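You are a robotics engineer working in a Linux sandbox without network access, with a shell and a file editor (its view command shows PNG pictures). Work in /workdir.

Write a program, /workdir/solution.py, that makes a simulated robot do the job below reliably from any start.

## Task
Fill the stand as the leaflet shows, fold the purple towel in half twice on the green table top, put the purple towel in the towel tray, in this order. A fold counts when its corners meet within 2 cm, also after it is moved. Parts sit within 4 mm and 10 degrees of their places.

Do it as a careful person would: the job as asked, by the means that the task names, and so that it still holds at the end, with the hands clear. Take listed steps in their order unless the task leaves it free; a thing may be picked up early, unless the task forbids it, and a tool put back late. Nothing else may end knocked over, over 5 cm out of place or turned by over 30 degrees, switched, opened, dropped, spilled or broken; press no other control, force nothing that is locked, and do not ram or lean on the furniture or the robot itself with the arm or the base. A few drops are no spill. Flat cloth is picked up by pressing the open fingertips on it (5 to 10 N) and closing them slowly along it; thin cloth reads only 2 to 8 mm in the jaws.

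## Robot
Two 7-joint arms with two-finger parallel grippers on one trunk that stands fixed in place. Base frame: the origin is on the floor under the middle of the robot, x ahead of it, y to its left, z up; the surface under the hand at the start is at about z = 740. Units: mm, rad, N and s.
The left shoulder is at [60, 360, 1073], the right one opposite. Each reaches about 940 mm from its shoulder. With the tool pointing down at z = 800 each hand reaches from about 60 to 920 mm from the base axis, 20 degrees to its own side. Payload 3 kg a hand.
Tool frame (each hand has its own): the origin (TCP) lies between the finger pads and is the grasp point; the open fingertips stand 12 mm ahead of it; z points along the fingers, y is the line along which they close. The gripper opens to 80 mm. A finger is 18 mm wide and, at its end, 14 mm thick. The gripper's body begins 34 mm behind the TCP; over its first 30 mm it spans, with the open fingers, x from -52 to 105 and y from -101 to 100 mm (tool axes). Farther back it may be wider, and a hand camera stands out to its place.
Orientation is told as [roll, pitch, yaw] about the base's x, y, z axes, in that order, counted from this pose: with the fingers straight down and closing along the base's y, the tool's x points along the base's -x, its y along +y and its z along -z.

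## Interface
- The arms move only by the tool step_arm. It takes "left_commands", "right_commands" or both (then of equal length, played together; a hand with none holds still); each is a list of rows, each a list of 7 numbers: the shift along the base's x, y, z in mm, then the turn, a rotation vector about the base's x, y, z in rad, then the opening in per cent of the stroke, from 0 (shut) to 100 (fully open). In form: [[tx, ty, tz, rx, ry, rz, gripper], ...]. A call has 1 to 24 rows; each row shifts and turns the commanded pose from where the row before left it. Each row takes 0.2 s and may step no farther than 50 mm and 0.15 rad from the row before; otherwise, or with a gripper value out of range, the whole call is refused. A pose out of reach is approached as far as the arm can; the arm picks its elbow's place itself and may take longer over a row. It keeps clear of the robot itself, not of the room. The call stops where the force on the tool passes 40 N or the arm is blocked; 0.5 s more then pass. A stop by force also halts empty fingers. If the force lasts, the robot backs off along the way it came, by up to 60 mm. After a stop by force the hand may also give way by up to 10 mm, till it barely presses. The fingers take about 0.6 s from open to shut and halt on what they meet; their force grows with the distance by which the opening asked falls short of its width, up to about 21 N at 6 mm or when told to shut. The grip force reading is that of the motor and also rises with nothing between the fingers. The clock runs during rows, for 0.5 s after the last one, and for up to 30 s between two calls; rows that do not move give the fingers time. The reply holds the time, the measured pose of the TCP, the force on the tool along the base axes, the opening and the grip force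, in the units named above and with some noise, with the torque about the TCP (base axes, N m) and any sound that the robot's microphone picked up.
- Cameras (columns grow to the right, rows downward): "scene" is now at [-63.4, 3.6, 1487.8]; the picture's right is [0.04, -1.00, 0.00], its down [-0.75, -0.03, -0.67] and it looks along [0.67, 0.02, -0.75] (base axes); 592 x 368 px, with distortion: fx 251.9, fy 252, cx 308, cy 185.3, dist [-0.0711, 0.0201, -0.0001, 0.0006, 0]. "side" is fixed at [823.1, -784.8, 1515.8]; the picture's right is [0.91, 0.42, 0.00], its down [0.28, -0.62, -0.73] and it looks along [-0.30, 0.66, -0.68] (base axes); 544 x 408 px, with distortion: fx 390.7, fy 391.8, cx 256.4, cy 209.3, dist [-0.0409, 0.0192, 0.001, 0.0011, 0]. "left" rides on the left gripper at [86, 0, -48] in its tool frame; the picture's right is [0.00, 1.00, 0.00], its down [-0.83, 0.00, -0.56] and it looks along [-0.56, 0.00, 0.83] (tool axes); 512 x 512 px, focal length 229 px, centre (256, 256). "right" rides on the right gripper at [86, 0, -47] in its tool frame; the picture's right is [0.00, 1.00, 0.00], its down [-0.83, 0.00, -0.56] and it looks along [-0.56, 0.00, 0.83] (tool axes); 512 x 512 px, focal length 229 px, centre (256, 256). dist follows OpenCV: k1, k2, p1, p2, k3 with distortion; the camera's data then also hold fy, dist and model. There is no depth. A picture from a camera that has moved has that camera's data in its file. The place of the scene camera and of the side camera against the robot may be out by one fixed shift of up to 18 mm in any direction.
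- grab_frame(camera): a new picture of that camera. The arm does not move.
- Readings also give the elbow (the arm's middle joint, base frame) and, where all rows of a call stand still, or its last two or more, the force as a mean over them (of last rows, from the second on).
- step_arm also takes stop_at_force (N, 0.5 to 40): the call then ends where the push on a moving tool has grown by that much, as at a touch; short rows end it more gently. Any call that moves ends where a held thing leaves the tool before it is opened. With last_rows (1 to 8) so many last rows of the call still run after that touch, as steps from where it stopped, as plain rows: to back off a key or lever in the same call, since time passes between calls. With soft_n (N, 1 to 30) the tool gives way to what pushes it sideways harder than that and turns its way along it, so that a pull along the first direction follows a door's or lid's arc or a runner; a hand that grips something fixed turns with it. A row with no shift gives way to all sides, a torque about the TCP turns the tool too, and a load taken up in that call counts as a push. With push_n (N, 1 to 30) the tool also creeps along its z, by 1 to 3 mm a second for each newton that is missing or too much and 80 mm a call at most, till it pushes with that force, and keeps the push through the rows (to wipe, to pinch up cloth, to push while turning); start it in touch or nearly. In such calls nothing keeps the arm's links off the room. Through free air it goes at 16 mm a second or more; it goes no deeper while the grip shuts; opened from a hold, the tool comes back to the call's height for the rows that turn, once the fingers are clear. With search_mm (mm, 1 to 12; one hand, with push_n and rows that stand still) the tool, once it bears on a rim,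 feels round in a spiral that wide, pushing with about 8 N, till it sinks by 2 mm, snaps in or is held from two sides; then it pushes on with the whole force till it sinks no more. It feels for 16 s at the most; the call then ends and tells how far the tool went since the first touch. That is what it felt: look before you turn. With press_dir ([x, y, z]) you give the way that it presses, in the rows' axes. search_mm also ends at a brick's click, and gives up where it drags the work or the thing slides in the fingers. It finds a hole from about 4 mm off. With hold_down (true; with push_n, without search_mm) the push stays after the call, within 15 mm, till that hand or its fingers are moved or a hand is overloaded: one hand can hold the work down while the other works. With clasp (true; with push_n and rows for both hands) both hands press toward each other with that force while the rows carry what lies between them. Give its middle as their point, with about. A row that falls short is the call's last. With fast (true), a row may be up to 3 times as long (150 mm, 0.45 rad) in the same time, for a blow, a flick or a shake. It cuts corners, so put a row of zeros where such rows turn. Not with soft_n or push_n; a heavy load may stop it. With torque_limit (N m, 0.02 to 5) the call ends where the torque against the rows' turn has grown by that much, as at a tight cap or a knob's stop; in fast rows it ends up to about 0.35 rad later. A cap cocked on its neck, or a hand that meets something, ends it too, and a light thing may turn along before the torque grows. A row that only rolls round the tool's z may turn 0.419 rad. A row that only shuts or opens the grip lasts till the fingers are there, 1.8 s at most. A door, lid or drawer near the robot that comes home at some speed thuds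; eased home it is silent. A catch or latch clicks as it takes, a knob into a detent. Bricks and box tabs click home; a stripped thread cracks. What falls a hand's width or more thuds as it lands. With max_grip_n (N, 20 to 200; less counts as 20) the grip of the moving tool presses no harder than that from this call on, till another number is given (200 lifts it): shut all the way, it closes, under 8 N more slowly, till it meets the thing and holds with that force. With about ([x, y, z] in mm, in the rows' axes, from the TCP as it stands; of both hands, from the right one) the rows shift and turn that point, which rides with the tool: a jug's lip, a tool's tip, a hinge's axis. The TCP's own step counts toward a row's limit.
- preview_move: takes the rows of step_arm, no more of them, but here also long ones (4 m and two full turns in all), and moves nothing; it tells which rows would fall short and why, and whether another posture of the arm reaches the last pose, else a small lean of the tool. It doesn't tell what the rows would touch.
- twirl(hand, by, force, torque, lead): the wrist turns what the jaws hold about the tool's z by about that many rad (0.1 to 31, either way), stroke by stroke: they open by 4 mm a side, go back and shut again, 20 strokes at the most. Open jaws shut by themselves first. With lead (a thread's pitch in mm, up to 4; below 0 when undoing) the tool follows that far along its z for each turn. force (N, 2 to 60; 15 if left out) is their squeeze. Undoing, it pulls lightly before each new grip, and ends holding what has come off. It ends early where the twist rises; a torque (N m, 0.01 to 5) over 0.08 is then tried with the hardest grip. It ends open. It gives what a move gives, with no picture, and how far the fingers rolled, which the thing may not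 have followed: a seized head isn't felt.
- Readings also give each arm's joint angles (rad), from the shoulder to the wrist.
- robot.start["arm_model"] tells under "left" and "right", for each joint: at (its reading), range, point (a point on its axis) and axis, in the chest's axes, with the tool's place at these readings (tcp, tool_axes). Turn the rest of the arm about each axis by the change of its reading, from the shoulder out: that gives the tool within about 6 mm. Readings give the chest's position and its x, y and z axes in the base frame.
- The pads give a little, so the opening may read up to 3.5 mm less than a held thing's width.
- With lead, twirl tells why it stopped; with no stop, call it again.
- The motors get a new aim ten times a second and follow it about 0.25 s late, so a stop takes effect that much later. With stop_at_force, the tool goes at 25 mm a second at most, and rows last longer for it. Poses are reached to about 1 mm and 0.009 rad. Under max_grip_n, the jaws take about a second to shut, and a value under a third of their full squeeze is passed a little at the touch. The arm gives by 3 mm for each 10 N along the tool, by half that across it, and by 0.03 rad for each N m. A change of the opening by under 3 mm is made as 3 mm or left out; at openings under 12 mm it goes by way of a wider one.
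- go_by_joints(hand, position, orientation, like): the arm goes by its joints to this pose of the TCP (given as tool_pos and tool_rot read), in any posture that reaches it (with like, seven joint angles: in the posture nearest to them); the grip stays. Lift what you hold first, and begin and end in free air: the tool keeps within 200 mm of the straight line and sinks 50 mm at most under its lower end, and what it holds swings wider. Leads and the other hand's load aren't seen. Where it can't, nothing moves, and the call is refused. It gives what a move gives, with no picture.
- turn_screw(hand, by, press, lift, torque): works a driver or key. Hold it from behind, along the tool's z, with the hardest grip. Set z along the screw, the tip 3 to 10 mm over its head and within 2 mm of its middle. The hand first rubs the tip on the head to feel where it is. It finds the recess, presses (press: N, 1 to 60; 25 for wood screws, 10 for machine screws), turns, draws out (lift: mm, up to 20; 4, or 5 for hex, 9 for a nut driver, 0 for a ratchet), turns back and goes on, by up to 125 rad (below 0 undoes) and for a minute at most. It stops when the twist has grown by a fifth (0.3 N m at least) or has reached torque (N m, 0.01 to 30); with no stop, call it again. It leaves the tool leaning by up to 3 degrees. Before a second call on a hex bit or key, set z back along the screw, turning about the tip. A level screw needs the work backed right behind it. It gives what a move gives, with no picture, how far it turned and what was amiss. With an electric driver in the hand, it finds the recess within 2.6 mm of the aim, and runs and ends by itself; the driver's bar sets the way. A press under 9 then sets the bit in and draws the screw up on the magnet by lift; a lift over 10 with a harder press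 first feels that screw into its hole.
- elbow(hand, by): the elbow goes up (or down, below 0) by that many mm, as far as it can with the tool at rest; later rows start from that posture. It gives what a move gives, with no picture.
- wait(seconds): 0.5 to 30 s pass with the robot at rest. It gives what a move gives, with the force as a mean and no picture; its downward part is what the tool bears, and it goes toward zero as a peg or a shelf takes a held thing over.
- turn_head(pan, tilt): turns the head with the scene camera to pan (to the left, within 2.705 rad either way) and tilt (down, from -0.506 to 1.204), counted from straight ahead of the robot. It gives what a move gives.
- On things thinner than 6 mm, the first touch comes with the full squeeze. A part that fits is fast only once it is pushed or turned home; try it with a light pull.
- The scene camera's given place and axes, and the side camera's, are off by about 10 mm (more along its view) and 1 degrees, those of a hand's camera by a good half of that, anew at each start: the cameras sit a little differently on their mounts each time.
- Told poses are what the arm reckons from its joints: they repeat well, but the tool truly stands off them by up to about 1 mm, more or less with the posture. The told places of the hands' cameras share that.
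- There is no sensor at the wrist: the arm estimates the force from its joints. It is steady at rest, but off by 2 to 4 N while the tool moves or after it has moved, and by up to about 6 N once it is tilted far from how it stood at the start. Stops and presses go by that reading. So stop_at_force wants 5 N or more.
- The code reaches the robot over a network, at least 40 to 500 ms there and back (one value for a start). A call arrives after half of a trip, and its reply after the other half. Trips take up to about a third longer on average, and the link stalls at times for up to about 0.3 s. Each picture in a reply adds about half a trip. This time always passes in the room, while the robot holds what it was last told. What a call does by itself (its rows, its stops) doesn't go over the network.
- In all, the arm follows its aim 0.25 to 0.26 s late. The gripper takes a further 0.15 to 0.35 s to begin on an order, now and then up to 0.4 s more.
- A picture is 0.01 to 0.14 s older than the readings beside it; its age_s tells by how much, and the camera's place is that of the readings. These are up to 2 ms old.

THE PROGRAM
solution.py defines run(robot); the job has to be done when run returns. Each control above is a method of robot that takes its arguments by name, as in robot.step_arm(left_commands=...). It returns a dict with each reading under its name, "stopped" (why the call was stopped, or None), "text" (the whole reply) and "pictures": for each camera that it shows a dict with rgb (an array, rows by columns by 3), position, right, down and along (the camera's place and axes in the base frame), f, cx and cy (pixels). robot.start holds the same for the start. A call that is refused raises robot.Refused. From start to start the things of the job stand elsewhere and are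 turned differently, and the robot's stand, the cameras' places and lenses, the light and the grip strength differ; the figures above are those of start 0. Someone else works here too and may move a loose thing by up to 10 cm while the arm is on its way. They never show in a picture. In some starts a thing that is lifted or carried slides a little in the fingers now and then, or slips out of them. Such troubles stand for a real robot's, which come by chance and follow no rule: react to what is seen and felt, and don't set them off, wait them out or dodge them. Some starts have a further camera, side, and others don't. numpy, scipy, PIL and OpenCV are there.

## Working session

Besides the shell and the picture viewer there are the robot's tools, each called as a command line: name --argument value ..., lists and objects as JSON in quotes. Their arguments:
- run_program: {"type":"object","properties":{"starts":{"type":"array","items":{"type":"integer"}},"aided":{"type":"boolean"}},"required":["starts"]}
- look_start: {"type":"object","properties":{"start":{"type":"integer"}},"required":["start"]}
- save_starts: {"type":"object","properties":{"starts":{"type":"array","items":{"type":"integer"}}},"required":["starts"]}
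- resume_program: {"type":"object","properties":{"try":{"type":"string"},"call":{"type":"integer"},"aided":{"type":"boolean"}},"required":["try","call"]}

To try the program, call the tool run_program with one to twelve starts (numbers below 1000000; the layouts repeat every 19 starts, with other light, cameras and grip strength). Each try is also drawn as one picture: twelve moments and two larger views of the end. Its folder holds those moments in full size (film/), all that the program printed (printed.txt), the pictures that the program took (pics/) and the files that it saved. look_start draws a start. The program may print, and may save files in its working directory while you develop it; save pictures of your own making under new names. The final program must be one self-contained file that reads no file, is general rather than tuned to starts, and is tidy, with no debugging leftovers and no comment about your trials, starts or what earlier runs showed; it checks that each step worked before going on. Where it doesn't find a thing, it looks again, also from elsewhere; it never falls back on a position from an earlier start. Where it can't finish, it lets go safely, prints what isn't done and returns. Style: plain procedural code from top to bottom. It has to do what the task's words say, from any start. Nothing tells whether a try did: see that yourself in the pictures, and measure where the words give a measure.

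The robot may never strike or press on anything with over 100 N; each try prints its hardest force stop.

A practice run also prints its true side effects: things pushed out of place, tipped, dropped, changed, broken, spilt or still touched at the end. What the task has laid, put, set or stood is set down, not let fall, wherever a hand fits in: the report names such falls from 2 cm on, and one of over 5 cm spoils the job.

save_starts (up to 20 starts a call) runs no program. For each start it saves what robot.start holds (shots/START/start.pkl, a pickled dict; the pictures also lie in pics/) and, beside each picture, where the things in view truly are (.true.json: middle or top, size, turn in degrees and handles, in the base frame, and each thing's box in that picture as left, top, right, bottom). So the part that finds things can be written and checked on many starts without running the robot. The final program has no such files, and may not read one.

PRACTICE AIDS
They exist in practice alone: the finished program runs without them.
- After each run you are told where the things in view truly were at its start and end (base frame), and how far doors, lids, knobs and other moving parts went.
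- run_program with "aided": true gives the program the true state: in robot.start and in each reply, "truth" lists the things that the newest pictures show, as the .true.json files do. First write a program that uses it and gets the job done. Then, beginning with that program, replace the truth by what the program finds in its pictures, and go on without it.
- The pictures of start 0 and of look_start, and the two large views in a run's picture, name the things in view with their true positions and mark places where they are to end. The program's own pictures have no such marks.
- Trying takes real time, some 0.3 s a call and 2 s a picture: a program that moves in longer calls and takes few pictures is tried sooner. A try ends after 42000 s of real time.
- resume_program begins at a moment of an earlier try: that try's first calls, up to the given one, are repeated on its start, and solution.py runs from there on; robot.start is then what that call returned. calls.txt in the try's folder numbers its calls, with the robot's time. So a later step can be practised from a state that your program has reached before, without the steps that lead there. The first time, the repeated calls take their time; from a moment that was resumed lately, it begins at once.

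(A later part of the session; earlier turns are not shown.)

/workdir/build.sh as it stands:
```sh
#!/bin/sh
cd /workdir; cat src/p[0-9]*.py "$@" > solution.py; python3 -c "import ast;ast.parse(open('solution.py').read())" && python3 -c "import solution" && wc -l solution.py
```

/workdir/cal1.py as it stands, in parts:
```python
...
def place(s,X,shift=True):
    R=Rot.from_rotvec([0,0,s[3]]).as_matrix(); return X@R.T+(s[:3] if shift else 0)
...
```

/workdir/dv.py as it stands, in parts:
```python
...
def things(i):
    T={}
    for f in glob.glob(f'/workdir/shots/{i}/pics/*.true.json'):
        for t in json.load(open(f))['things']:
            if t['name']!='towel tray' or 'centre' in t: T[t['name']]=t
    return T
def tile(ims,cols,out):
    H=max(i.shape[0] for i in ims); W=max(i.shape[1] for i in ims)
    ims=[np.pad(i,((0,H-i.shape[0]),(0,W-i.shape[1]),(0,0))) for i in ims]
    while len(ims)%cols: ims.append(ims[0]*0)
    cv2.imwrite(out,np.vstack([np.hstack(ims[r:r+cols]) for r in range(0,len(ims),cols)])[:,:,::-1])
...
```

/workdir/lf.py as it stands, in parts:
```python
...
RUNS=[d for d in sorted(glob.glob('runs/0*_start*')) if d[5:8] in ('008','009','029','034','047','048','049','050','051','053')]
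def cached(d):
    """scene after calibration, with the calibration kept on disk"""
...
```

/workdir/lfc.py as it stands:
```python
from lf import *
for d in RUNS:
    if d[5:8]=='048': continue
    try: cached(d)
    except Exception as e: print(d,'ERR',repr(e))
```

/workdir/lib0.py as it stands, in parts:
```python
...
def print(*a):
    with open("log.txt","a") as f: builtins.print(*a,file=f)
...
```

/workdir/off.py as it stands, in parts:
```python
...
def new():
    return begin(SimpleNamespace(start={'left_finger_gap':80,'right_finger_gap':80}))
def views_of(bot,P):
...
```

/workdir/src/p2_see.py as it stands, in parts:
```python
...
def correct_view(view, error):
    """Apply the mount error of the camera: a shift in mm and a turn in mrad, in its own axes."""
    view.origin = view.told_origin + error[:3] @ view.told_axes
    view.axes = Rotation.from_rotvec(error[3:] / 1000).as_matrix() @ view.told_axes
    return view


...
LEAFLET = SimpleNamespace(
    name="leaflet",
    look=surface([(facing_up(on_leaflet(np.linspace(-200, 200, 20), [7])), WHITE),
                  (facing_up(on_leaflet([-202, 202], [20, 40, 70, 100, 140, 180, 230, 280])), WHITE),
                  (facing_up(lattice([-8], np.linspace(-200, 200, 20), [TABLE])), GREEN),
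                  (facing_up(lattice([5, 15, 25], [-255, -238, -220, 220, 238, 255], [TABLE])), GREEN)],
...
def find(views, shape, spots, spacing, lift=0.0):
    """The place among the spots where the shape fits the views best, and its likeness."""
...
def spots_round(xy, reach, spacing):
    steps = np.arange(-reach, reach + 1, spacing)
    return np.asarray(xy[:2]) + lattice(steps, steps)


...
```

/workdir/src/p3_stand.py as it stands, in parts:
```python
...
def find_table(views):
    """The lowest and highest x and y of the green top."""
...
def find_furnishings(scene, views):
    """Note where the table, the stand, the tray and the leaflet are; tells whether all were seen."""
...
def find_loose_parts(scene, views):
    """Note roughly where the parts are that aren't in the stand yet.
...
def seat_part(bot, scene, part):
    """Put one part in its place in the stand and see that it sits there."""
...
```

```bash
cd /workdir && cat > lf5.py <<'E'
from lf import *
import sys,os
np.set_printoptions(precision=2)
R=[d for d in sorted(RUNS,key=lambda d:int(d.split('start')[1])%19) if d[5:8]!='048'][int(sys.argv[1])::2]
for d in R:
    s=int(d.split('start')[1])
    P,c=cached(d); bot,scene=new(); V=views_of(bot,P[:4])
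    ok=find_furnishings(scene,V); first=scene.leaflet.place.copy(); sc0=find(V,LEAFLET.look,spots_round(first,10,10),10)[1]
    V=[correct_view(v,c['mount'][v.hand]) for v in V]; scene.table=find_table(V); scene.stand.place,scene.tray.place=c['stand'],c['tray']
    scene.leaflet.place=find(V,LEAFLET.look,spots_round(first,150,5),5)[0]
    find_loose_parts(scene,V); T=things(s%19)
    err=[None if p.place is None else round(np.linalg.norm(p.place[:2]-T[NAMES[p.name]]['centre'][:2])) if NAMES[p.name] in T else -1 for p in scene.parts]
    print(s%19,d[5:],ok,'first score %.2f'%sc0,'first off',round(np.linalg.norm((first-scene.leaflet.place)[:2])),'change',round(np.linalg.norm((c['leaflet']-scene.leaflet.place)[:2])),scene.leaflet.place,'parts',err,flush=True)
E
while pgrep -f lfc.py >/dev/null; do sleep 2; done; (OMP_NUM_THREADS=1 timeout 400 python3 lf5.py 0 > /tmp/a0.txt 2>&1 & OMP_NUM_THREADS=1 timeout 400 python3 lf5.py 1 > /tmp/a1.txt 2>&1; wait); sort -n /tmp/a0.txt /tmp/a1.txt
```

```text
0 008_start0 True first score 0.93 first off 18 change 4 [786.88 125.94   0.17] parts [2, 3, 4, 5, 11]
0 009_start0 True first score 0.93 first off 16 change 2 [787.69 123.44   0.17] parts [3, 2, 2, 5, 11]
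0 034_start38 True first score 0.94 first off 8 change 3 [787.48 124.42   0.16] parts [2, 1, 3, 1, 12]
0 049_start114 True first score 0.97 first off 3 change 1 [789.72 128.96   0.15] parts [3, 1, 2, 3, 10]
0 050_start209 True first score 0.96 first off 3 change 1 [788.75 128.95   0.15] parts [1, 1, 4, 0, 9]
0 053_start228 True first score 0.98 first off 6 change 2 [789.15 129.86   0.17] parts [2, 0, 1, 2, 9]
1 008_start1 True first score 0.98 first off 6 change 1 [708.97 345.75   0.07] parts [4, 3, 4, 9, 8]
1 009_start1 True first score 0.98 first off 3 change 3 [709.28 348.12   0.07] parts [1, 13, 1, 11, 10]
1 029_start20 True first score 0.90 first off 9 change 2 [711.37 346.6    0.08] parts [6, 4, 2, 1, 10]
1 034_start39 True first score 0.99 first off 7 change 1 [709.1  346.94   0.09] parts [3, 6, 2, 4, 10]
1 047_start115 True first score 0.97 first off 10 change 1 [711.29 346.74   0.08] parts [3, 2, 19, 2, 10]
1 049_start115 True first score 0.99 first off 9 change 4 [710.08 347.19   0.09] parts [4, 2, 2, 1, 9]
1 050_start210 True first score 0.99 first off 11 change 2 [708.8  345.49   0.07] parts [6, 3, 3, 9, 10]
1 053_start229 True first score 0.87 first off 8 change 1 [712.88 350.81   0.08] parts [2, 4, 5, 1, 9]
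2 008_start2 True first score 0.99 first off 13 change 2 [819.45 224.35  -0.12] parts [3, 2, 1, 1, 10]
2 009_start2 True first score 0.99 first off 12 change 0 [819.63 224.22  -0.12] parts [2, 1, 1, 2, 10]
2 034_start40 True first score 1.00 first off 12 change 0 [817.3  226.9   -0.11] parts [2, 1, 1, 3, 9]
2 049_start116 True first score 0.93 first off 5 change 1 [817.71 222.43  -0.12] parts [3, 3, 2, 3, 12]
2 050_start211 True first score 0.99 first off 7 change 1 [816.25 229.81  -0.14] parts [3, 8, 16, 15, 11]
2 053_start230 True first score 0.84 first off 10 change 2 [818.82 226.32  -0.11] parts [2, 3, 1, 2, 12]
3 029_start3 True first score 0.93 first off 6 change 4 [794.07 383.09   0.01] parts [5, 2, 3, 11, 11]
3 047_start117 True first score 0.98 first off 9 change 3 [795.56 384.53   0.02] parts [2, 8, 4, 3, 11]
3 051_start212 True first score 0.91 first off 13 change 2 [800.06 380.02   0.  ] parts [3, 1, 1, 3, 10]
3 053_start231 True first score 0.97 first off 5 change 2 [800.02 381.96   0.01] parts [3, 1, 4, 5, 11]
4 029_start4 True first score 0.98 first off 3 change 0 [783.06 258.6   -0.08] parts [4, 4, 3, 3, 12]
4 049_start118 True first score 1.00 first off 6 change 1 [783.59 258.91  -0.07] parts [2, 2, 4, 1, 8]
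4 051_start213 True first score 0.96 first off 10 change 1 [782.38 261.85  -0.07] parts [3, 3, 2, 3, 10]
4 053_start232 True first score 0.97 first off 8 change 1 [783.21 259.04  -0.08] parts [4, 2, 3, 1, 11]
5 029_start24 True first score 0.96 first off 4 change 2 [849.96 243.34  -0.09] parts [1, 5, 3, 3, 9]
5 034_start43 True first score 1.00 first off 10 change 2 [844.4  243.66  -0.07] parts [1, 11, 9, 6, 12]
5 047_start100 True first score 0.87 first off 13 change 4 [848.81 243.6   -0.09] parts [1, 2, 1, 2, 8]
5 049_start119 True first score 0.99 first off 3 change 1 [847.71 247.49  -0.09] parts [1, 3, 4, 4, 10]
5 051_start214 True first score 0.98 first off 12 change 3 [847.9  244.88  -0.1 ] parts [1, 11, 11, 6, 9]
5 053_start233 True first score 0.85 first off 30 change 109 [850.74 241.65  -0.09] parts [2, 3, 2, 1, 9]
6 047_start101 True first score 0.97 first off 9 change 1 [825.97 342.79  -0.04] parts [7, 2, 2, 3, 9]
6 049_start101 True first score 0.97 first off 8 change 2 [824.84 343.7   -0.03] parts [7, 2, 3, 1, 10]
6 051_start215 True first score 0.94 first off 1 change 1 [828.79 346.29  -0.03] parts [6, 3, 2, 0, 9]
7 008_start7 True first score 0.99 first off 6 change 1 [734.88 181.55  -0.02] parts [4, 3, 5, 5, 12]
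7 009_start7 True first score 0.99 first off 8 change 1 [736.13 183.06  -0.01] parts [4, 2, 3, 3, 8]
7 029_start26 True first score 0.99 first off 1 change 3 [730.99 187.69  -0.01] parts [3, 1, 1, 1, 12]
7 034_start45 True first score 0.98 first off 3 change 2 [726.94 186.62   0.  ] parts [2, 4, 9, 8, 13]
7 047_start102 True first score 0.99 first off 6 change 1 [730.79 185.49  -0.01] parts [3, 1, 1, 2, 12]
7 049_start121 True first score 0.99 first off 2 change 4 [734.03 174.88  -0.03] parts [4, 4, 2, 2, 13]
7 051_start216 True first score 0.99 first off 6 change 2 [730.95 188.14  -0.01] parts [2, 3, 1, 1, 12]
8 034_start46 True first score 0.98 first off 4 change 0 [807.03 255.84  -0.11] parts [5, 5, 3, 3, 6]
8 049_start103 True first score 0.94 first off 4 change 2 [806.83 255.01  -0.11] parts [6, 3, 5, 0, 10]
8 051_start217 True first score 0.99 first off 12 change 1 [806.81 256.38  -0.1 ] parts [4, 1, 2, 3, 7]
9 034_start47 True first score 0.96 first off 4 change 5 [754.9  200.81   0.  ] parts [2, 2, 2, 4, 6]
9 047_start104 True first score 0.99 first off 3 change 1 [755.17 198.02  -0.01] parts [1, 2, 3, 2, 3]
9 051_start218 True first score 0.99 first off 4 change 2 [752.85 196.83   0.  ] parts [3, 2, 1, 12, 9]
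10 008_start10 True first score 0.97 first off 6 change 4 [624.26 422.68   0.05] parts [9, 2, 2, 4, 6]
10 009_start10 True first score 0.96 first off 4 change 5 [624.37 421.42   0.05] parts [7, 19, 3, 2, 7]
10 029_start29 True first score 0.96 first off 4 change 0 [624.65 426.24   0.04] parts [6, 4, 2, 0, 8]
10 034_start48 True first score 0.98 first off 14 change 1 [623.22 426.     0.07] parts [18, 3, 4, 2, 8]
10 047_start105 True first score 0.88 first off 8 change 3 [622.82 420.65   0.06] parts [13, None, 2, 1, 7]
10 050_start200 True first score 0.98 first off 8 change 1 [622.69 426.38   0.03] parts [8, 10, 2, 4, 7]
10 051_start219 True first score 0.96 first off 6 change 1 [623.89 422.59   0.05] parts [1, 15, 2, 2, 8]
11 008_start11 True first score 0.97 first off 3 change 1 [662.45 350.79   0.  ] parts [2, 0, 1, 13, 11]
11 009_start30 True first score 0.88 first off 16 change 5 [663.03 347.16  -0.  ] parts [0, 2, 5, 15, 12]
11 034_start49 True first score 0.97 first off 5 change 1 [661.96 351.54   0.  ] parts [1, 1, 2, 4, 13]
11 047_start106 True first score 0.96 first off 5 change 1 [661.08 349.38   0.  ] parts [3, 1, 2, 4, 13]
11 049_start106 True first score 0.96 first off 4 change 0 [662.06 348.81  -0.  ] parts [1, 3, 3, 3, 12]
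11 050_start201 True first score 0.92 first off 4 change 1 [660.07 351.72   0.03] parts [5, 4, 3, 14, 16]
11 051_start220 True first score 0.91 first off 9 change 2 [659.56 354.42   0.01] parts [5, 4, 3, 4, 13]
12 029_start31 True first score 0.90 first off 10 change 2 [843.1   97.86  -0.02] parts [3, 2, 3, 2, 4]
12 034_start50 True first score 0.93 first off 8 change 2 [836.54  99.12  -0.02] parts [3, 3, 3, 3, 10]
12 047_start107 True first score 0.99 first off 6 change 1 [838.07  99.75  -0.03] parts [1, 3, 2, 2, 8]
12 050_start202 True first score 0.98 first off 4 change 0 [840.21 101.44  -0.02] parts [2, 7, 4, 8, 6]
12 051_start221 True first score 0.99 first off 8 change 3 [835.73 105.44  -0.02] parts [1, 6, 6, 11, 7]
13 009_start13 True first score 0.97 first off 4 change 2 [766.26 165.39  -0.02] parts [2, 7, 3, 3, 9]
13 047_start108 True first score 0.97 first off 6 change 2 [765.01 163.26  -0.02] parts [5, 5, 7, 2, 10]
13 050_start203 True first score 0.98 first off 5 change 1 [766.92 163.12  -0.01] parts [3, 5, 2, 6, 11]
13 051_start222 True first score 0.96 first off 7 change 4 [766.05 162.48  -0.02] parts [1, 6, 1, 2, 10]
14 049_start109 True first score 0.98 first off 6 change 2 [820.96 297.73  -0.01] parts [3, 2, 2, 1, 10]
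14 050_start204 True first score 1.00 first off 7 change 1 [819.02 292.95  -0.01] parts [2, 1, 0, 2, 10]
14 051_start223 True first score 0.99 first off 7 change 1 [821.57 295.02   0.  ] parts [2, 2, 2, 3, 10]
15 034_start53 True first score 0.99 first off 1 change 0 [742.14 183.3   -0.07] parts [1, 4, 4, 4, 8]
15 049_start110 True first score 0.97 first off 2 change 1 [740.38 187.    -0.08] parts [3, 4, 8, 4, 13]
15 050_start205 True first score 0.87 first off 3 change 2 [743.03 192.07  -0.08] parts [3, 1, 4, 1, 4]
15 053_start224 True first score 0.91 first off 6 change 3 [743.13 184.77  -0.07] parts [1, 3, 5, 3, 7]
16 049_start111 True first score 0.84 first off 10 change 2 [753.32 241.08   0.09] parts [3, 2, 4, 3, 13]
16 050_start206 True first score 0.99 first off 9 change 2 [750.05 243.45   0.1 ] parts [3, 4, 7, 3, 10]
16 053_start225 True first score 0.99 first off 3 change 0 [751.35 240.     0.09] parts [3, 2, 5, 3, 12]
17 029_start36 True first score 0.97 first off 4 change 2 [763.88 260.65   0.08] parts [2, 2, 1, 0, 7]
17 034_start55 True first score 0.98 first off 5 change 1 [762.11 256.97   0.08] parts [3, 4, 4, 1, 8]
17 047_start112 True first score 0.99 first off 2 change 1 [764.14 262.11   0.08] parts [2, 3, 3, 1, 6]
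17 050_start207 True first score 0.97 first off 4 change 2 [761.67 260.42   0.08] parts [2, 4, 2, 2, 4]
17 053_start226 True first score 0.88 first off 6 change 0 [761.08 256.32   0.07] parts [3, 3, 2, 4, 9]
18 047_start113 True first score 0.96 first off 10 change 5 [809.65 191.78  -0.06] parts [1, 3, 2, 16, 11]
18 050_start208 True first score 0.88 first off 12 change 1 [809.34 190.46  -0.06] parts [2, 1, 6, 4, 9]
18 053_start227 True first score 0.95 first off 7 change 1 [813.12 193.3   -0.06] parts [3, 2, 3, 1, 8]
```

```bash
cd /workdir && cat > lf6.py <<'E'
from lf import *
np.set_printoptions(precision=1)
d='runs/053_start233'; P,c=cached(d)
import off
G=seat_part.__globals__
bot,scene=new(); bot.mount_error=c['mount']; scene.table=c['table']; scene.stand.place=c['stand']; scene.tray.place=c['tray']
scene.leaflet.place=c['leaflet']      # the wrong place, on purpose
find_loose_parts(scene,views_of(bot,P[:4])); part=scene.parts[0]
class Done(Exception): pass
def inspect(bot,scene,part,reach=45):
    print('  inspect at',part.place[:2]); part.stance=part.stances[part.place[0]>800]; return True
def pick(bot,plan): print('  pick',plan.aim,plan.pick); raise Done
G.update(survey=lambda bot,spots:(print('  survey'),views_of(bot,P[:4]))[1],park=lambda *a:None,inspect_part=inspect,find_mouth=lambda *a:None,can_follow=lambda *a:True,pick_part=pick)
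try: seat_part(bot,scene,part)
except Done: print('went on to the real beaker; dead ends',part.dead_ends)
E
python3 lf6.py; python3 - <<'E'
import glob
for s in range(224,233):
    L=[l.split() for l in open(f'/workdir/runs/053_start{s}/calls.txt')]
    pv=[(int(l[0]),float(l[1])) for l in L if l[3]=='preview_move']
    print(s,len(L),'previews',pv,'other',[(l[1],l[3]) for l in L if l[3] not in('step_arm','grab_frame','preview_move')])
E
head -60 runs/053_start226/calls.txt | tail -30
```

```text
  inspect at [833.5  37. ]
224 313 previews [(29, 45.0), (45, 71.6), (62, 99.6), (73, 114.6), (91, 141.9), (108, 169.1), (196, 389.5), (238, 477.7), (265, 532.2)] other []
225 284 previews [(29, 40.8), (49, 71.3), (67, 96.8), (86, 124.5), (105, 151.2), (171, 295.7), (213, 379.7), (240, 432.5)] other []
226 347 previews [(29, 42.4), (45, 67.9), (62, 93.0), (82, 120.1), (100, 145.0), (160, 289.1), (260, 522.8), (304, 620.3)] other []
227 255 previews [(29, 51.8), (47, 83.8), (67, 116.4), (83, 144.6), (103, 177.2), (170, 348.4), (212, 446.3)] other []
228 274 previews [(29, 44.2), (47, 72.8), (65, 99.2), (81, 125.3), (100, 152.3), (186, 344.7), (230, 437.7)] other [('375.4', 'go_by_joints')]
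229 283 previews [(29, 43.0), (46, 69.8), (64, 96.6), (81, 128.2), (99, 154.8), (100, 154.9), (101, 155.0), (114, 175.3), (190, 351.4), (231, 441.3)] other []
230 295 previews [(29, 51.5), (46, 83.5), (63, 112.7), (75, 129.0), (94, 158.1), (112, 187.3), (210, 420.7), (252, 516.8)] other []
231 313 previews [(29, 47.8), (48, 79.1), (67, 108.4), (85, 136.7), (107, 168.6), (119, 193.2), (135, 221.7), (226, 443.5), (267, 534.7)] other [('343.1', 'go_by_joints')]
232 279 previews [(29, 48.1), (50, 82.9), (69, 113.3), (87, 144.1), (103, 170.8), (194, 418.7), (236, 511.7)] other [('299.0', 'go_by_joints')]
31 47.1 s grab_frame
32 49.5 s step_arm
33 51.7 s step_arm
34 53.5 s step_arm
35 56.2 s step_arm
36 56.3 s grab_frame
37 58.2 s step_arm
38 60.9 s step_arm
39 62.3 s step_arm
40 63.9 s step_arm
41 65.1 s step_arm
42 65.1 s grab_frame
43 67.4 s step_arm
44 67.5 s grab_frame
45 67.9 s preview_move
46 69.5 s step_arm
47 69.6 s grab_frame
48 72.3 s step_arm
49 73.0 s step_arm
50 75.4 s step_arm
51 77.2 s step_arm
52 80.0 s step_arm
53 80.0 s grab_frame
54 82.1 s step_arm
55 85.0 s step_arm
56 86.4 s step_arm
57 88.0 s step_arm
58 89.2 s step_arm
59 89.2 s grab_frame
60 92.3 s step_armTraceback (most recent call last):
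  File "/workdir/lf6.py", line 14, in <module>
    try: seat_part(bot,scene,part)
         ~~~~~~~~~^^^^^^^^^^^^^^^^
  File "<string>", line 1057, in seat_part
  File "<string>", line 944, in locate_part
  File "/workdir/lf6.py", line 11, in inspect
    print('  inspect at',part.place[:2]); part.stance=part.stances[part.place[0]>800]; return True
                                                      ~~~~~~~~~~~~^^^^^^^^^^^^^^^^^^^
TypeError: list indices must be integers or slices, not numpy.bool
```

```bash
cd /workdir && sed -i 's/part.stances\[part.place\[0\]>800\]/part.stances[int(part.place[0]>800)]/' lf6.py && python3 lf6.py; for s in 224 229 230 231; do echo == $s; awk -v s=$s '$1>=60 && $1<=140 {printf "%s:%s%s ",$1,$2,substr($4,1,1)}' runs/053_start$s/calls.txt; echo; done; python3 - <<'E'
import glob,cv2,numpy as np
from dv import tile
ims=[]
for s,lo,hi in ((224,60,80),(229,84,118),(230,60,84),(231,104,126)):
    fs=[f for f in sorted(glob.glob(f'/workdir/runs/053_start{s}/pics/*_left.png')) if lo<=int(f.split('/')[-1][:3])<=hi+8]
    print(s,[f[-12:-9] for f in fs])
    row=[]
    for f in fs[:8]:
        im=cv2.resize(np.clip(cv2.imread(f)[:,:,::-1]*1.3,0,255).astype(np.uint8),(250,250),interpolation=cv2.INTER_AREA).copy()
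        cv2.putText(im,f'{s}:{f[-12:-9]}',(4,14),0,.5,(255,255,255)); row.append(im)
    ims+=row+[row[0]*0]*(8-len(row))
tile(ims,8,'/workdir/v/a.png')
E
```

```text
  inspect at [833.5  37. ]
  pick shift [833.5  37.  769.8  -3.1   0.3   0. ]
went on to the real beaker; dead ends []
== 224
60:98.9s 61:99.0g 62:99.6p 63:102.6s 64:102.7g 65:105.5s 66:107.8s 67:109.5s 68:110.4s 69:111.8s 70:112.7s 71:114.0s 72:114.1g 73:114.6p 74:116.3s 75:116.4g 76:119.2s 77:121.5s 78:123.3s 79:127.4s 80:127.5g 81:129.7s 82:132.6s 83:133.8s 84:135.4s 85:137.2s 86:137.4g 87:140.1s 88:140.2g 89:141.3s 90:141.4g 91:141.9p 92:146.1s 93:146.2g 94:149.0s 95:149.9s 96:152.3s 97:154.2s 98:157.4s 99:157.5g 100:159.3s 101:162.2s 102:163.4s 103:165.0s 104:166.3s 105:166.4g 106:168.5s 107:168.6g 108:169.1p 109:174.3s 110:174.5g 111:176.2s 112:178.1s 113:179.9s 114:182.6s 115:182.7g 116:186.0s 117:186.8s 118:189.3s 119:190.1s 120:208.0s 121:209.7s 122:211.5s 123:213.2s 124:213.3g 125:214.6s 126:214.8g 127:215.8s 128:215.9g 129:219.1s 130:219.3g 131:219.6g 132:223.8s 133:229.2s 134:230.4s 135:232.9s 136:234.5s 137:242.6s 138:243.4s 139:244.2s 140:245.9s 
== 229
60:95.0s 61:95.1g 62:96.1s 63:96.2g 64:96.6p 65:101.6s 66:101.7g 67:104.4s 68:106.4s 69:108.2s 70:113.8s 71:115.2s 72:115.3g 73:117.4s 74:120.2s 75:121.6s 76:123.3s 77:125.0s 78:125.1g 79:127.6s 80:127.7g 81:128.2p 82:131.8s 83:131.9g 84:134.6s 85:136.4s 86:138.2s 87:140.9s 88:141.0g 89:142.8s 90:143.6s 91:144.4s 92:147.2s 93:149.2s 94:150.8s 95:152.0s 96:152.1g 97:154.4s 98:154.5g 99:154.8p 100:154.9p 101:155.0p 102:158.2s 103:158.3g 104:160.0s 105:160.8s 106:162.4s 107:164.2s 108:167.4s 109:169.6s 110:171.0s 111:172.8s 112:174.8s 113:174.9g 114:175.3p 115:177.3s 116:177.4g 117:179.1s 118:179.9s 119:181.6s 120:183.4s 121:186.0s 122:186.1g 123:188.6s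 124:189.4s 125:190.2s 126:193.2s 127:194.0s 128:195.3s 129:197.1s 130:198.7s 131:198.8g 132:202.0s 133:202.1g 134:202.2g 135:205.8s 136:211.2s 137:212.2s 138:214.5s 139:216.1s 140:225.7s 
== 230
60:109.1g 61:111.8s 62:112.1g 63:112.7p 64:114.6s 65:114.9g 66:117.8s 67:118.8s 68:120.8s 69:122.6s 70:123.6s 71:125.4s 72:126.4s 73:128.1s 74:128.3g 75:129.0p 76:130.8s 77:131.1g 78:134.2s 79:135.1s 80:137.1s 81:139.1s 82:142.3s 83:142.6g 84:144.8s 85:145.7s 86:149.1s 87:150.0s 88:151.4s 89:153.2s 90:154.5s 91:154.8g 92:157.2s 93:157.5g 94:158.1p 95:160.7s 96:160.9g 97:163.9s 98:165.7s 99:167.7s 100:171.2s 101:171.5g 102:173.6s 103:174.7s 104:175.7s 105:178.7s 106:180.1s 107:181.8s 108:183.2s 109:183.5g 110:186.4s 111:186.7g 112:187.3p 113:191.5s 114:191.8g 115:193.7s 116:194.6s 117:195.6s 118:197.6s 119:199.7s 120:202.7s 121:202.9g 122:205.3s 123:206.3s 124:207.3s 125:209.9s 126:210.9s 127:215.6s 128:217.1s 129:219.1s 130:221.2s 131:221.5g 132:223.9s 133:224.2g 134:226.4s 135:226.7g 136:230.1s 137:230.4g 138:230.8g 139:235.1s 140:240.7s 
== 231
60:99.8s 61:101.2s 62:103.0s 63:104.8s 64:105.0g 65:107.5s 66:107.8g 67:108.4p 68:110.4s 69:110.7g 70:113.6s 71:115.9s 72:117.9s 73:121.0s 74:121.3g 75:123.5s 76:124.5s 77:125.4s 78:128.4s 79:129.9s 80:131.7s 81:133.5s 82:133.7g 83:135.8s 84:136.0g 85:136.7p 86:140.2s 87:140.4g 88:143.3s 89:145.9s 90:148.1s 91:149.0s 92:150.7s 93:151.7s 94:153.3s 95:153.6g 96:156.9s 97:157.1g 98:157.4g 99:159.9s 100:160.4g 101:160.7g 102:164.2s 103:166.3s 104:166.6g 105:167.8s 106:168.0g 107:168.6p 108:172.2s 109:172.4g 110:174.6s 111:177.2s 112:179.1s 113:183.6s 114:186.0s 115:187.5s 116:189.2s 117:192.4s 118:192.6g 119:193.2p 120:195.1s 121:195.3g 122:198.2s 123:200.3s 124:202.2s 125:206.8s 126:207.0g 127:209.5s 128:212.4s 129:214.4s 130:216.1s 131:218.0s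 132:218.2g 133:221.1s 134:221.3g 135:221.7p 136:226.6s 137:226.9g 138:228.7s 139:230.8s 140:233.1s 
224 ['064', '073', '075', '079', '088']
229 ['089', '096', '098', '102', '108', '118', '120', '125']
230 ['060', '067', '075', '078', '081', '092']
231 ['107', '116', '119', '122', '127', '129', '132']
```

View /workdir/v/a.png

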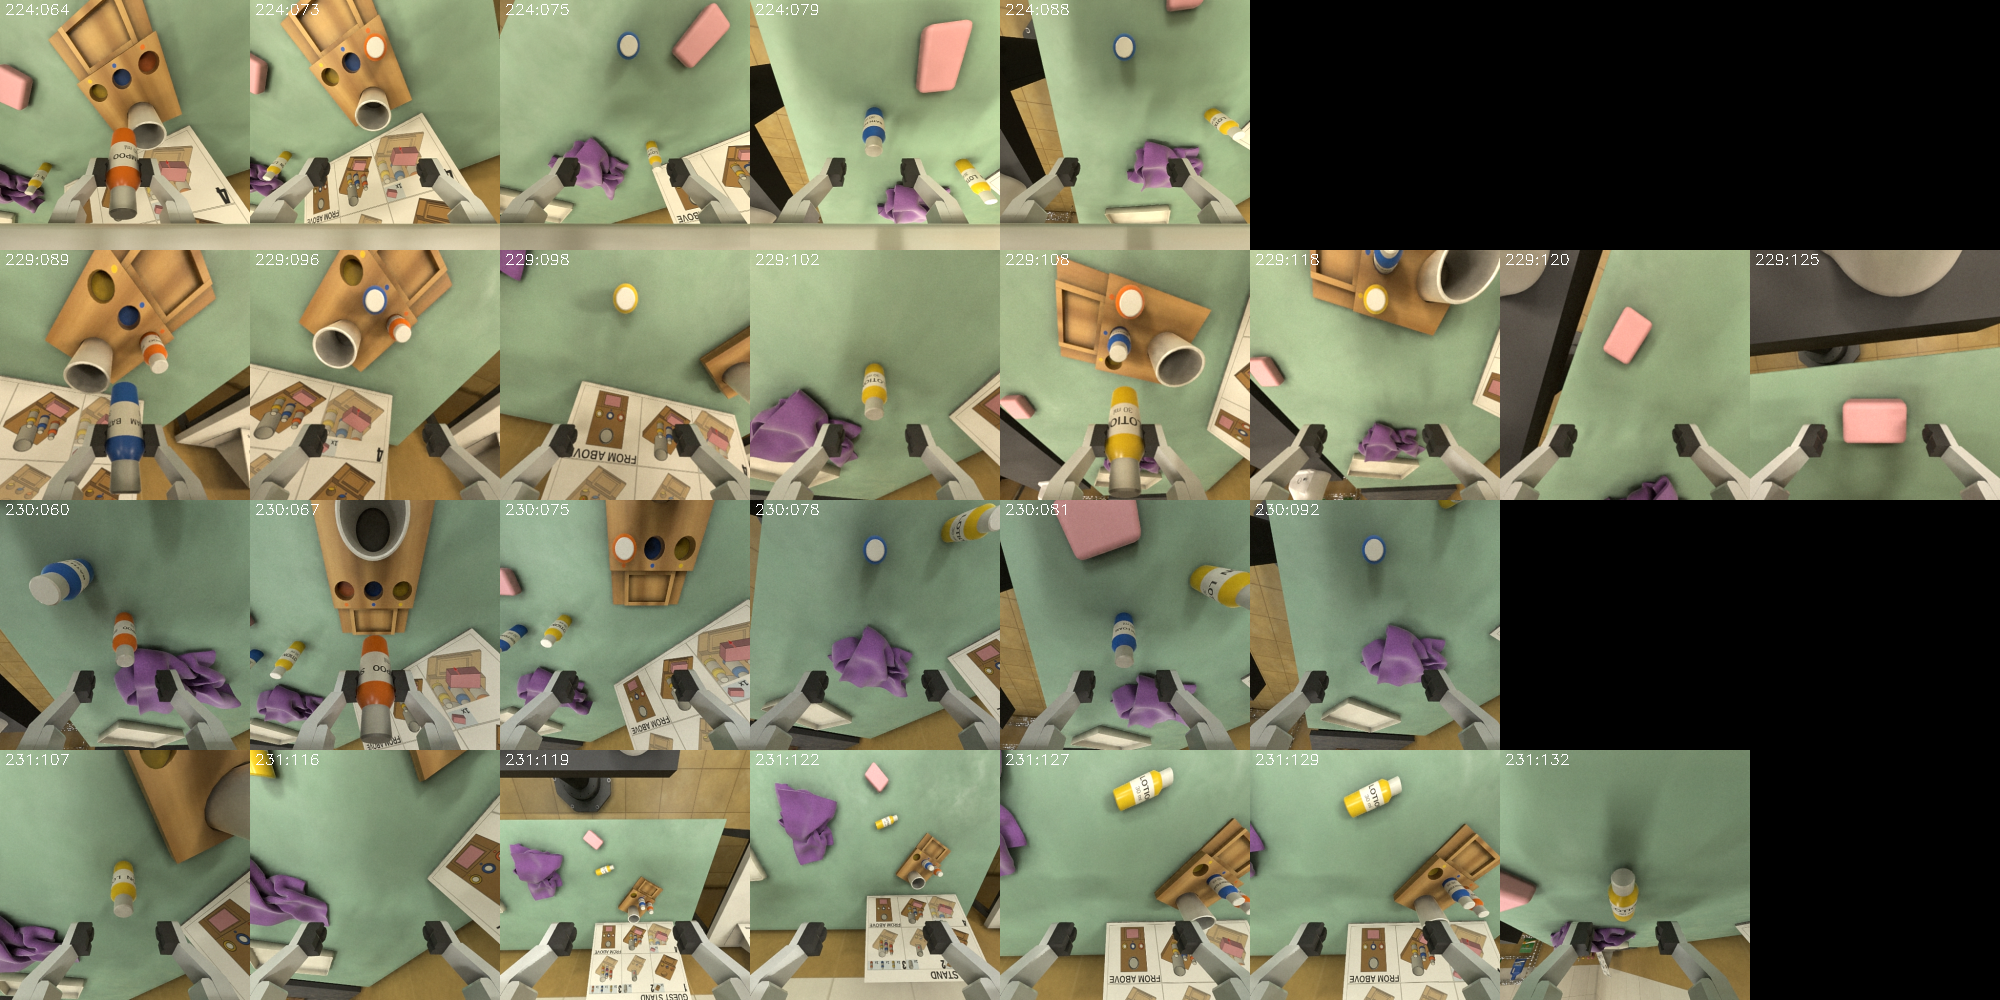

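```bash
cd /workdir && sed -i "s/can_follow=lambda \*a:True/can_follow=lambda bot,ways:ways['left'][1][0]<800/" lf6.py && python3 lf6.py; python3 - <<'E'
import glob,cv2,numpy as np,json
from dv import tile
ims=[]
for s,k in ((224,24),(226,32)):
    fs=[f for f in sorted(glob.glob(f'/workdir/runs/053_start{s}/pics/*_right.png'))][9:][-24:]
    row=[]
    for f in fs:
        im=cv2.resize(np.clip(cv2.imread(f)[:,:,::-1]*1.3,0,255).astype(np.uint8),(240,240),interpolation=cv2.INTER_AREA).copy()
        cv2.putText(im,f'{s}:{f[-13:-10]}',(4,14),0,.5,(255,255,255)); row.append(im)
    ims+=row+[row[0]*0]*(-len(row)%8)
tile(ims,8,'/workdir/v/a.png')
E
```

```text
  inspect at [833.5  37. ]
  pick shift [750.4  23.  763.   -3.1   0.    0. ]
went on to the real beaker; dead ends []
```

View /workdir/v/a.png

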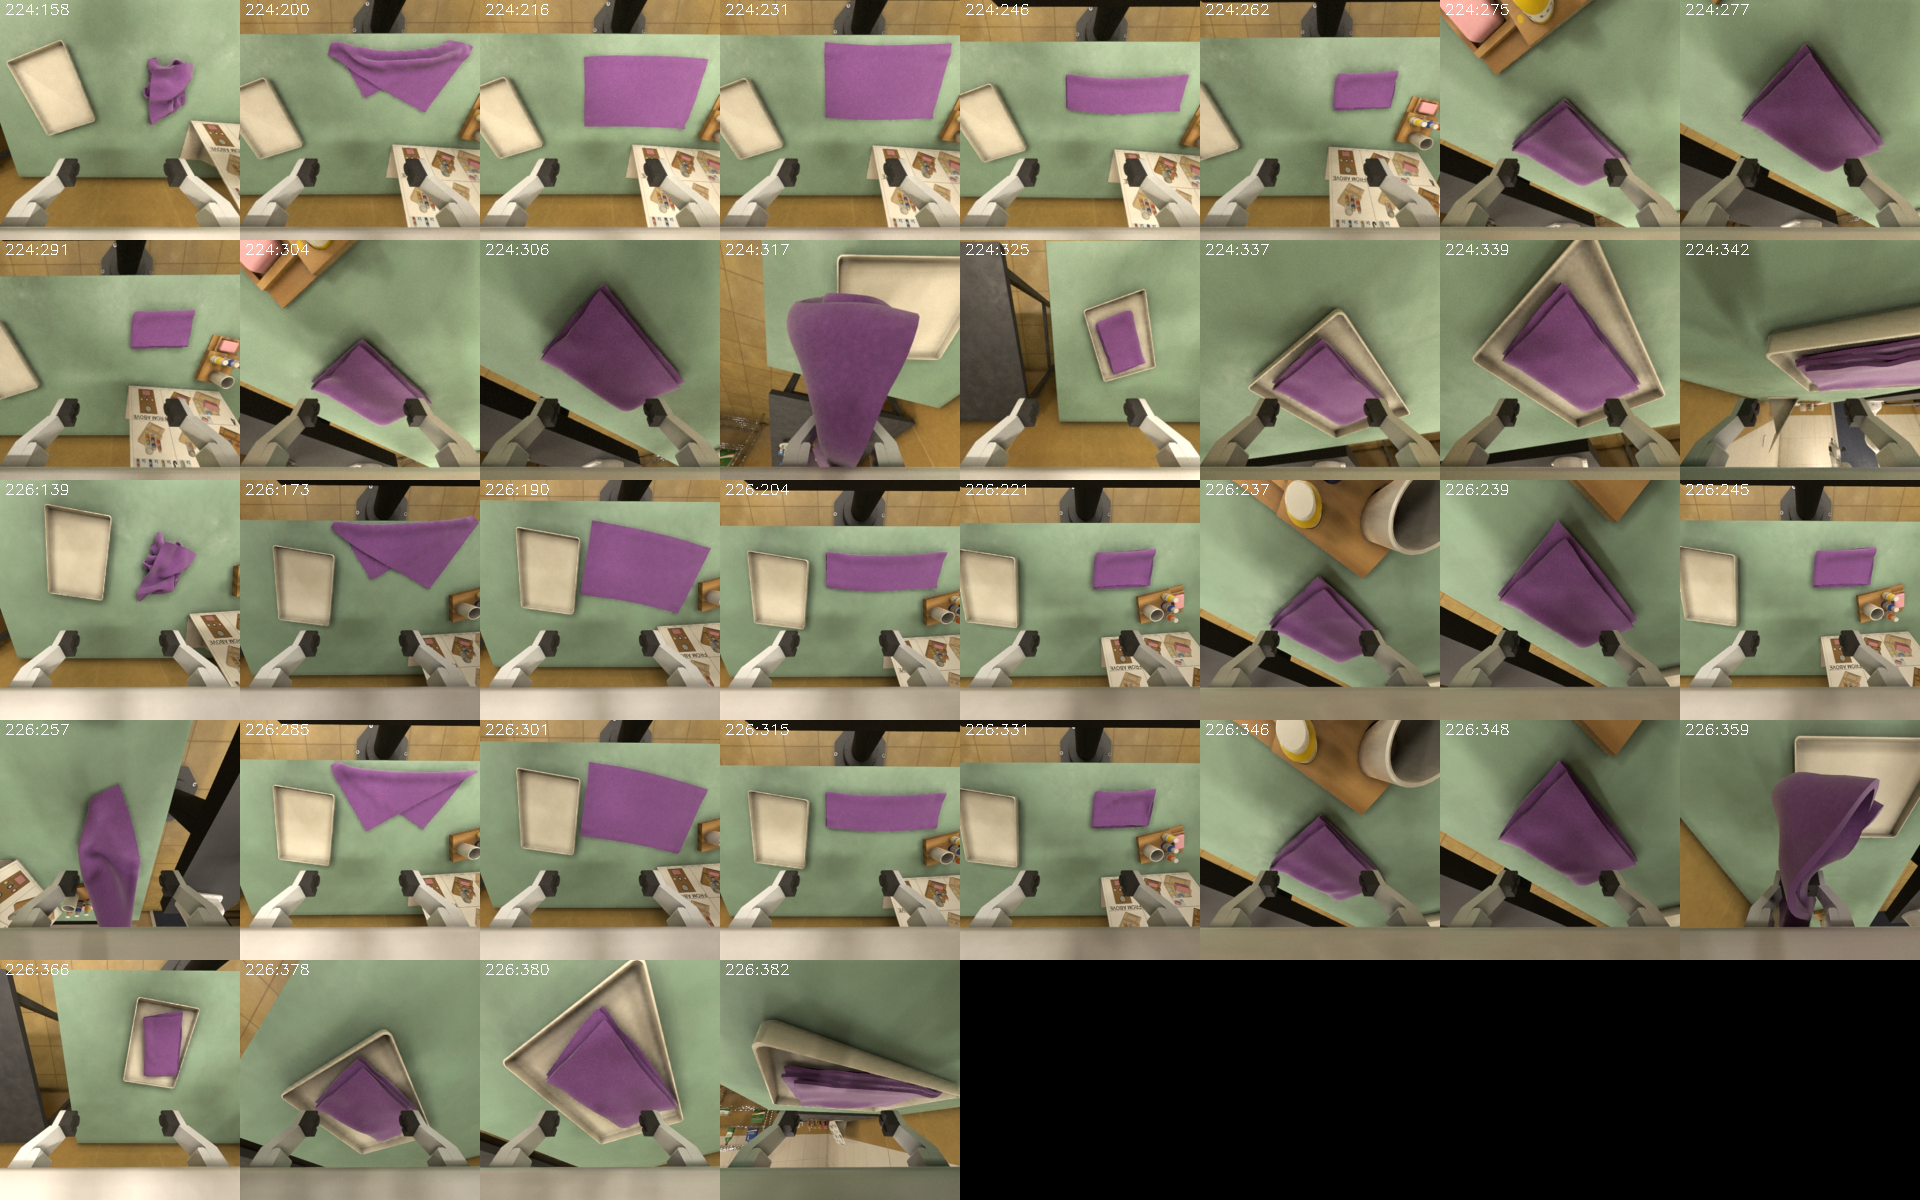

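```bash
cd /workdir && sed -i "s/can_follow=lambda bot,ways:ways\['left'\]\[1\]\[0\]<800/can_follow=lambda bot,ways:part.place[0]<800/; s/went on to the real beaker; dead ends/first pick reached; dead ends/" lf6.py && python3 lf6.py; ./build.sh; cp solution.py solution_v2.py; python3 -m pyflakes solution.py 2>&1 | head -3
```

```text
  inspect at [833.5  37. ]
  survey
  inspect at [833.5  37. ]
  survey
  inspect at [996.3  41.7]
  survey
  inspect at [996.3  41.7]
  survey
  inspect at [574.8  32.3]
  pick seat [574.8  32.3 796.   -1.8   0.    0. ]
first pick reached; dead ends [[833.5  37. ]
 [833.5  37. ]
 [996.3  41.7]
 [996.3  41.7]]
1855 solution.py
python3.13: No module named pyflakes
```

```bash
cd /workdir && python3 - <<'E'
import glob,os,time,collections
R=collections.defaultdict(list)
for d in glob.glob('runs/0*_start*'): R[d[5:8]].append(d)
own=[(os.path.getmtime(f),f) for f in glob.glob('*.py')+glob.glob('*.md')+glob.glob('*.pkl')+glob.glob('v/*')+glob.glob('src*/*')+[d+'/solution.py' for v in R.values() for d in v]]
for r in sorted(R):
    if r<'029': continue
    ts=[os.path.getmtime(d+'/solution.py') for d in R[r]]
    sim=[float(open(d+'/calls.txt').read().split('\n')[-2].split()[1]) for d in R[r] if os.path.exists(d+'/calls.txt') and os.path.getsize(d+'/calls.txt')]
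    nxt=min([x for x in own if x[0]>max(ts)+1],default=(0,''))
    dirs=max(os.path.getmtime(d) for d in R[r])
    print(r,len(R[r]),time.strftime('%d %H:%M',time.gmtime(min(ts))),'max sim',max(sim,default=0),'next own file after %.0f s'%(nxt[0]-min(ts)),'dir %.0f s'%(dirs-min(ts)),'ratio %.1f'%((nxt[0]-min(ts))/max(sim,default=1)))
E
```

```text
029 8 31 02:18 max sim 760.7 next own file after 5796 s dir 5181 s ratio 7.6
030 1 31 04:05 max sim 378.2 next own file after 1620 s dir 1396 s ratio 4.3
031 1 31 04:32 max sim 409.6 next own file after 1875 s dir 1736 s ratio 4.6
032 1 31 05:26 max sim 417.4 next own file after 2570 s dir 995 s ratio 6.2
033 1 31 06:09 max sim 210.9 next own file after 600 s dir 561 s ratio 2.8
034 12 31 06:20 max sim 901.9 next own file after 9296 s dir 5807 s ratio 10.3
035 2 31 08:55 max sim 23.9 next own file after 209 s dir 77 s ratio 8.8
036 1 31 08:58 max sim 424.6 next own file after 9354 s dir 1985 s ratio 22.0
037 1 31 11:35 max sim 465.1 next own file after 6824 s dir 2153 s ratio 14.7
038 1 31 13:29 max sim 465.1 next own file after 702 s dir 672 s ratio 1.5
039 1 31 13:41 max sim 464.4 next own file after 428 s dir 411 s ratio 0.9
040 1 31 13:48 max sim 467.0 next own file after 2440 s dir 405 s ratio 5.2
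041 1 31 14:29 max sim 466.2 next own file after 421 s dir 404 s ratio 0.9
042 1 31 14:36 max sim 467.4 next own file after 341 s dir 326 s ratio 0.7
043 1 31 14:41 max sim 467.4 next own file after 415 s dir 392 s ratio 0.9
044 1 31 14:48 max sim 467.5 next own file after 407 s dir 389 s ratio 0.9
045 1 31 14:55 max sim 466.1 next own file after 585 s dir 330 s ratio 1.3
047 12 31 15:18 max sim 1125.5 next own file after 7608 s dir 7275 s ratio 6.8
048 4 31 17:33 max sim 21.8 next own file after 1152 s dir 51 s ratio 52.9
049 12 31 17:59 max sim 1158.3 next own file after 8295 s dir 7929 s ratio 7.2
050 12 31 20:26 max sim 2108.4 next own file after 18165 s dir 12476 s ratio 8.6
051 12 01 01:42 max sim 1004.0 next own file after 12046 s dir 9284 s ratio 12.0
052 4 01 05:09 max sim 43.0 next own file after 160 s dir 95 s ratio 3.7
053 10 01 05:17 max sim 699.5 next own file after 9497 s dir 4183 s ratio 13.6
```

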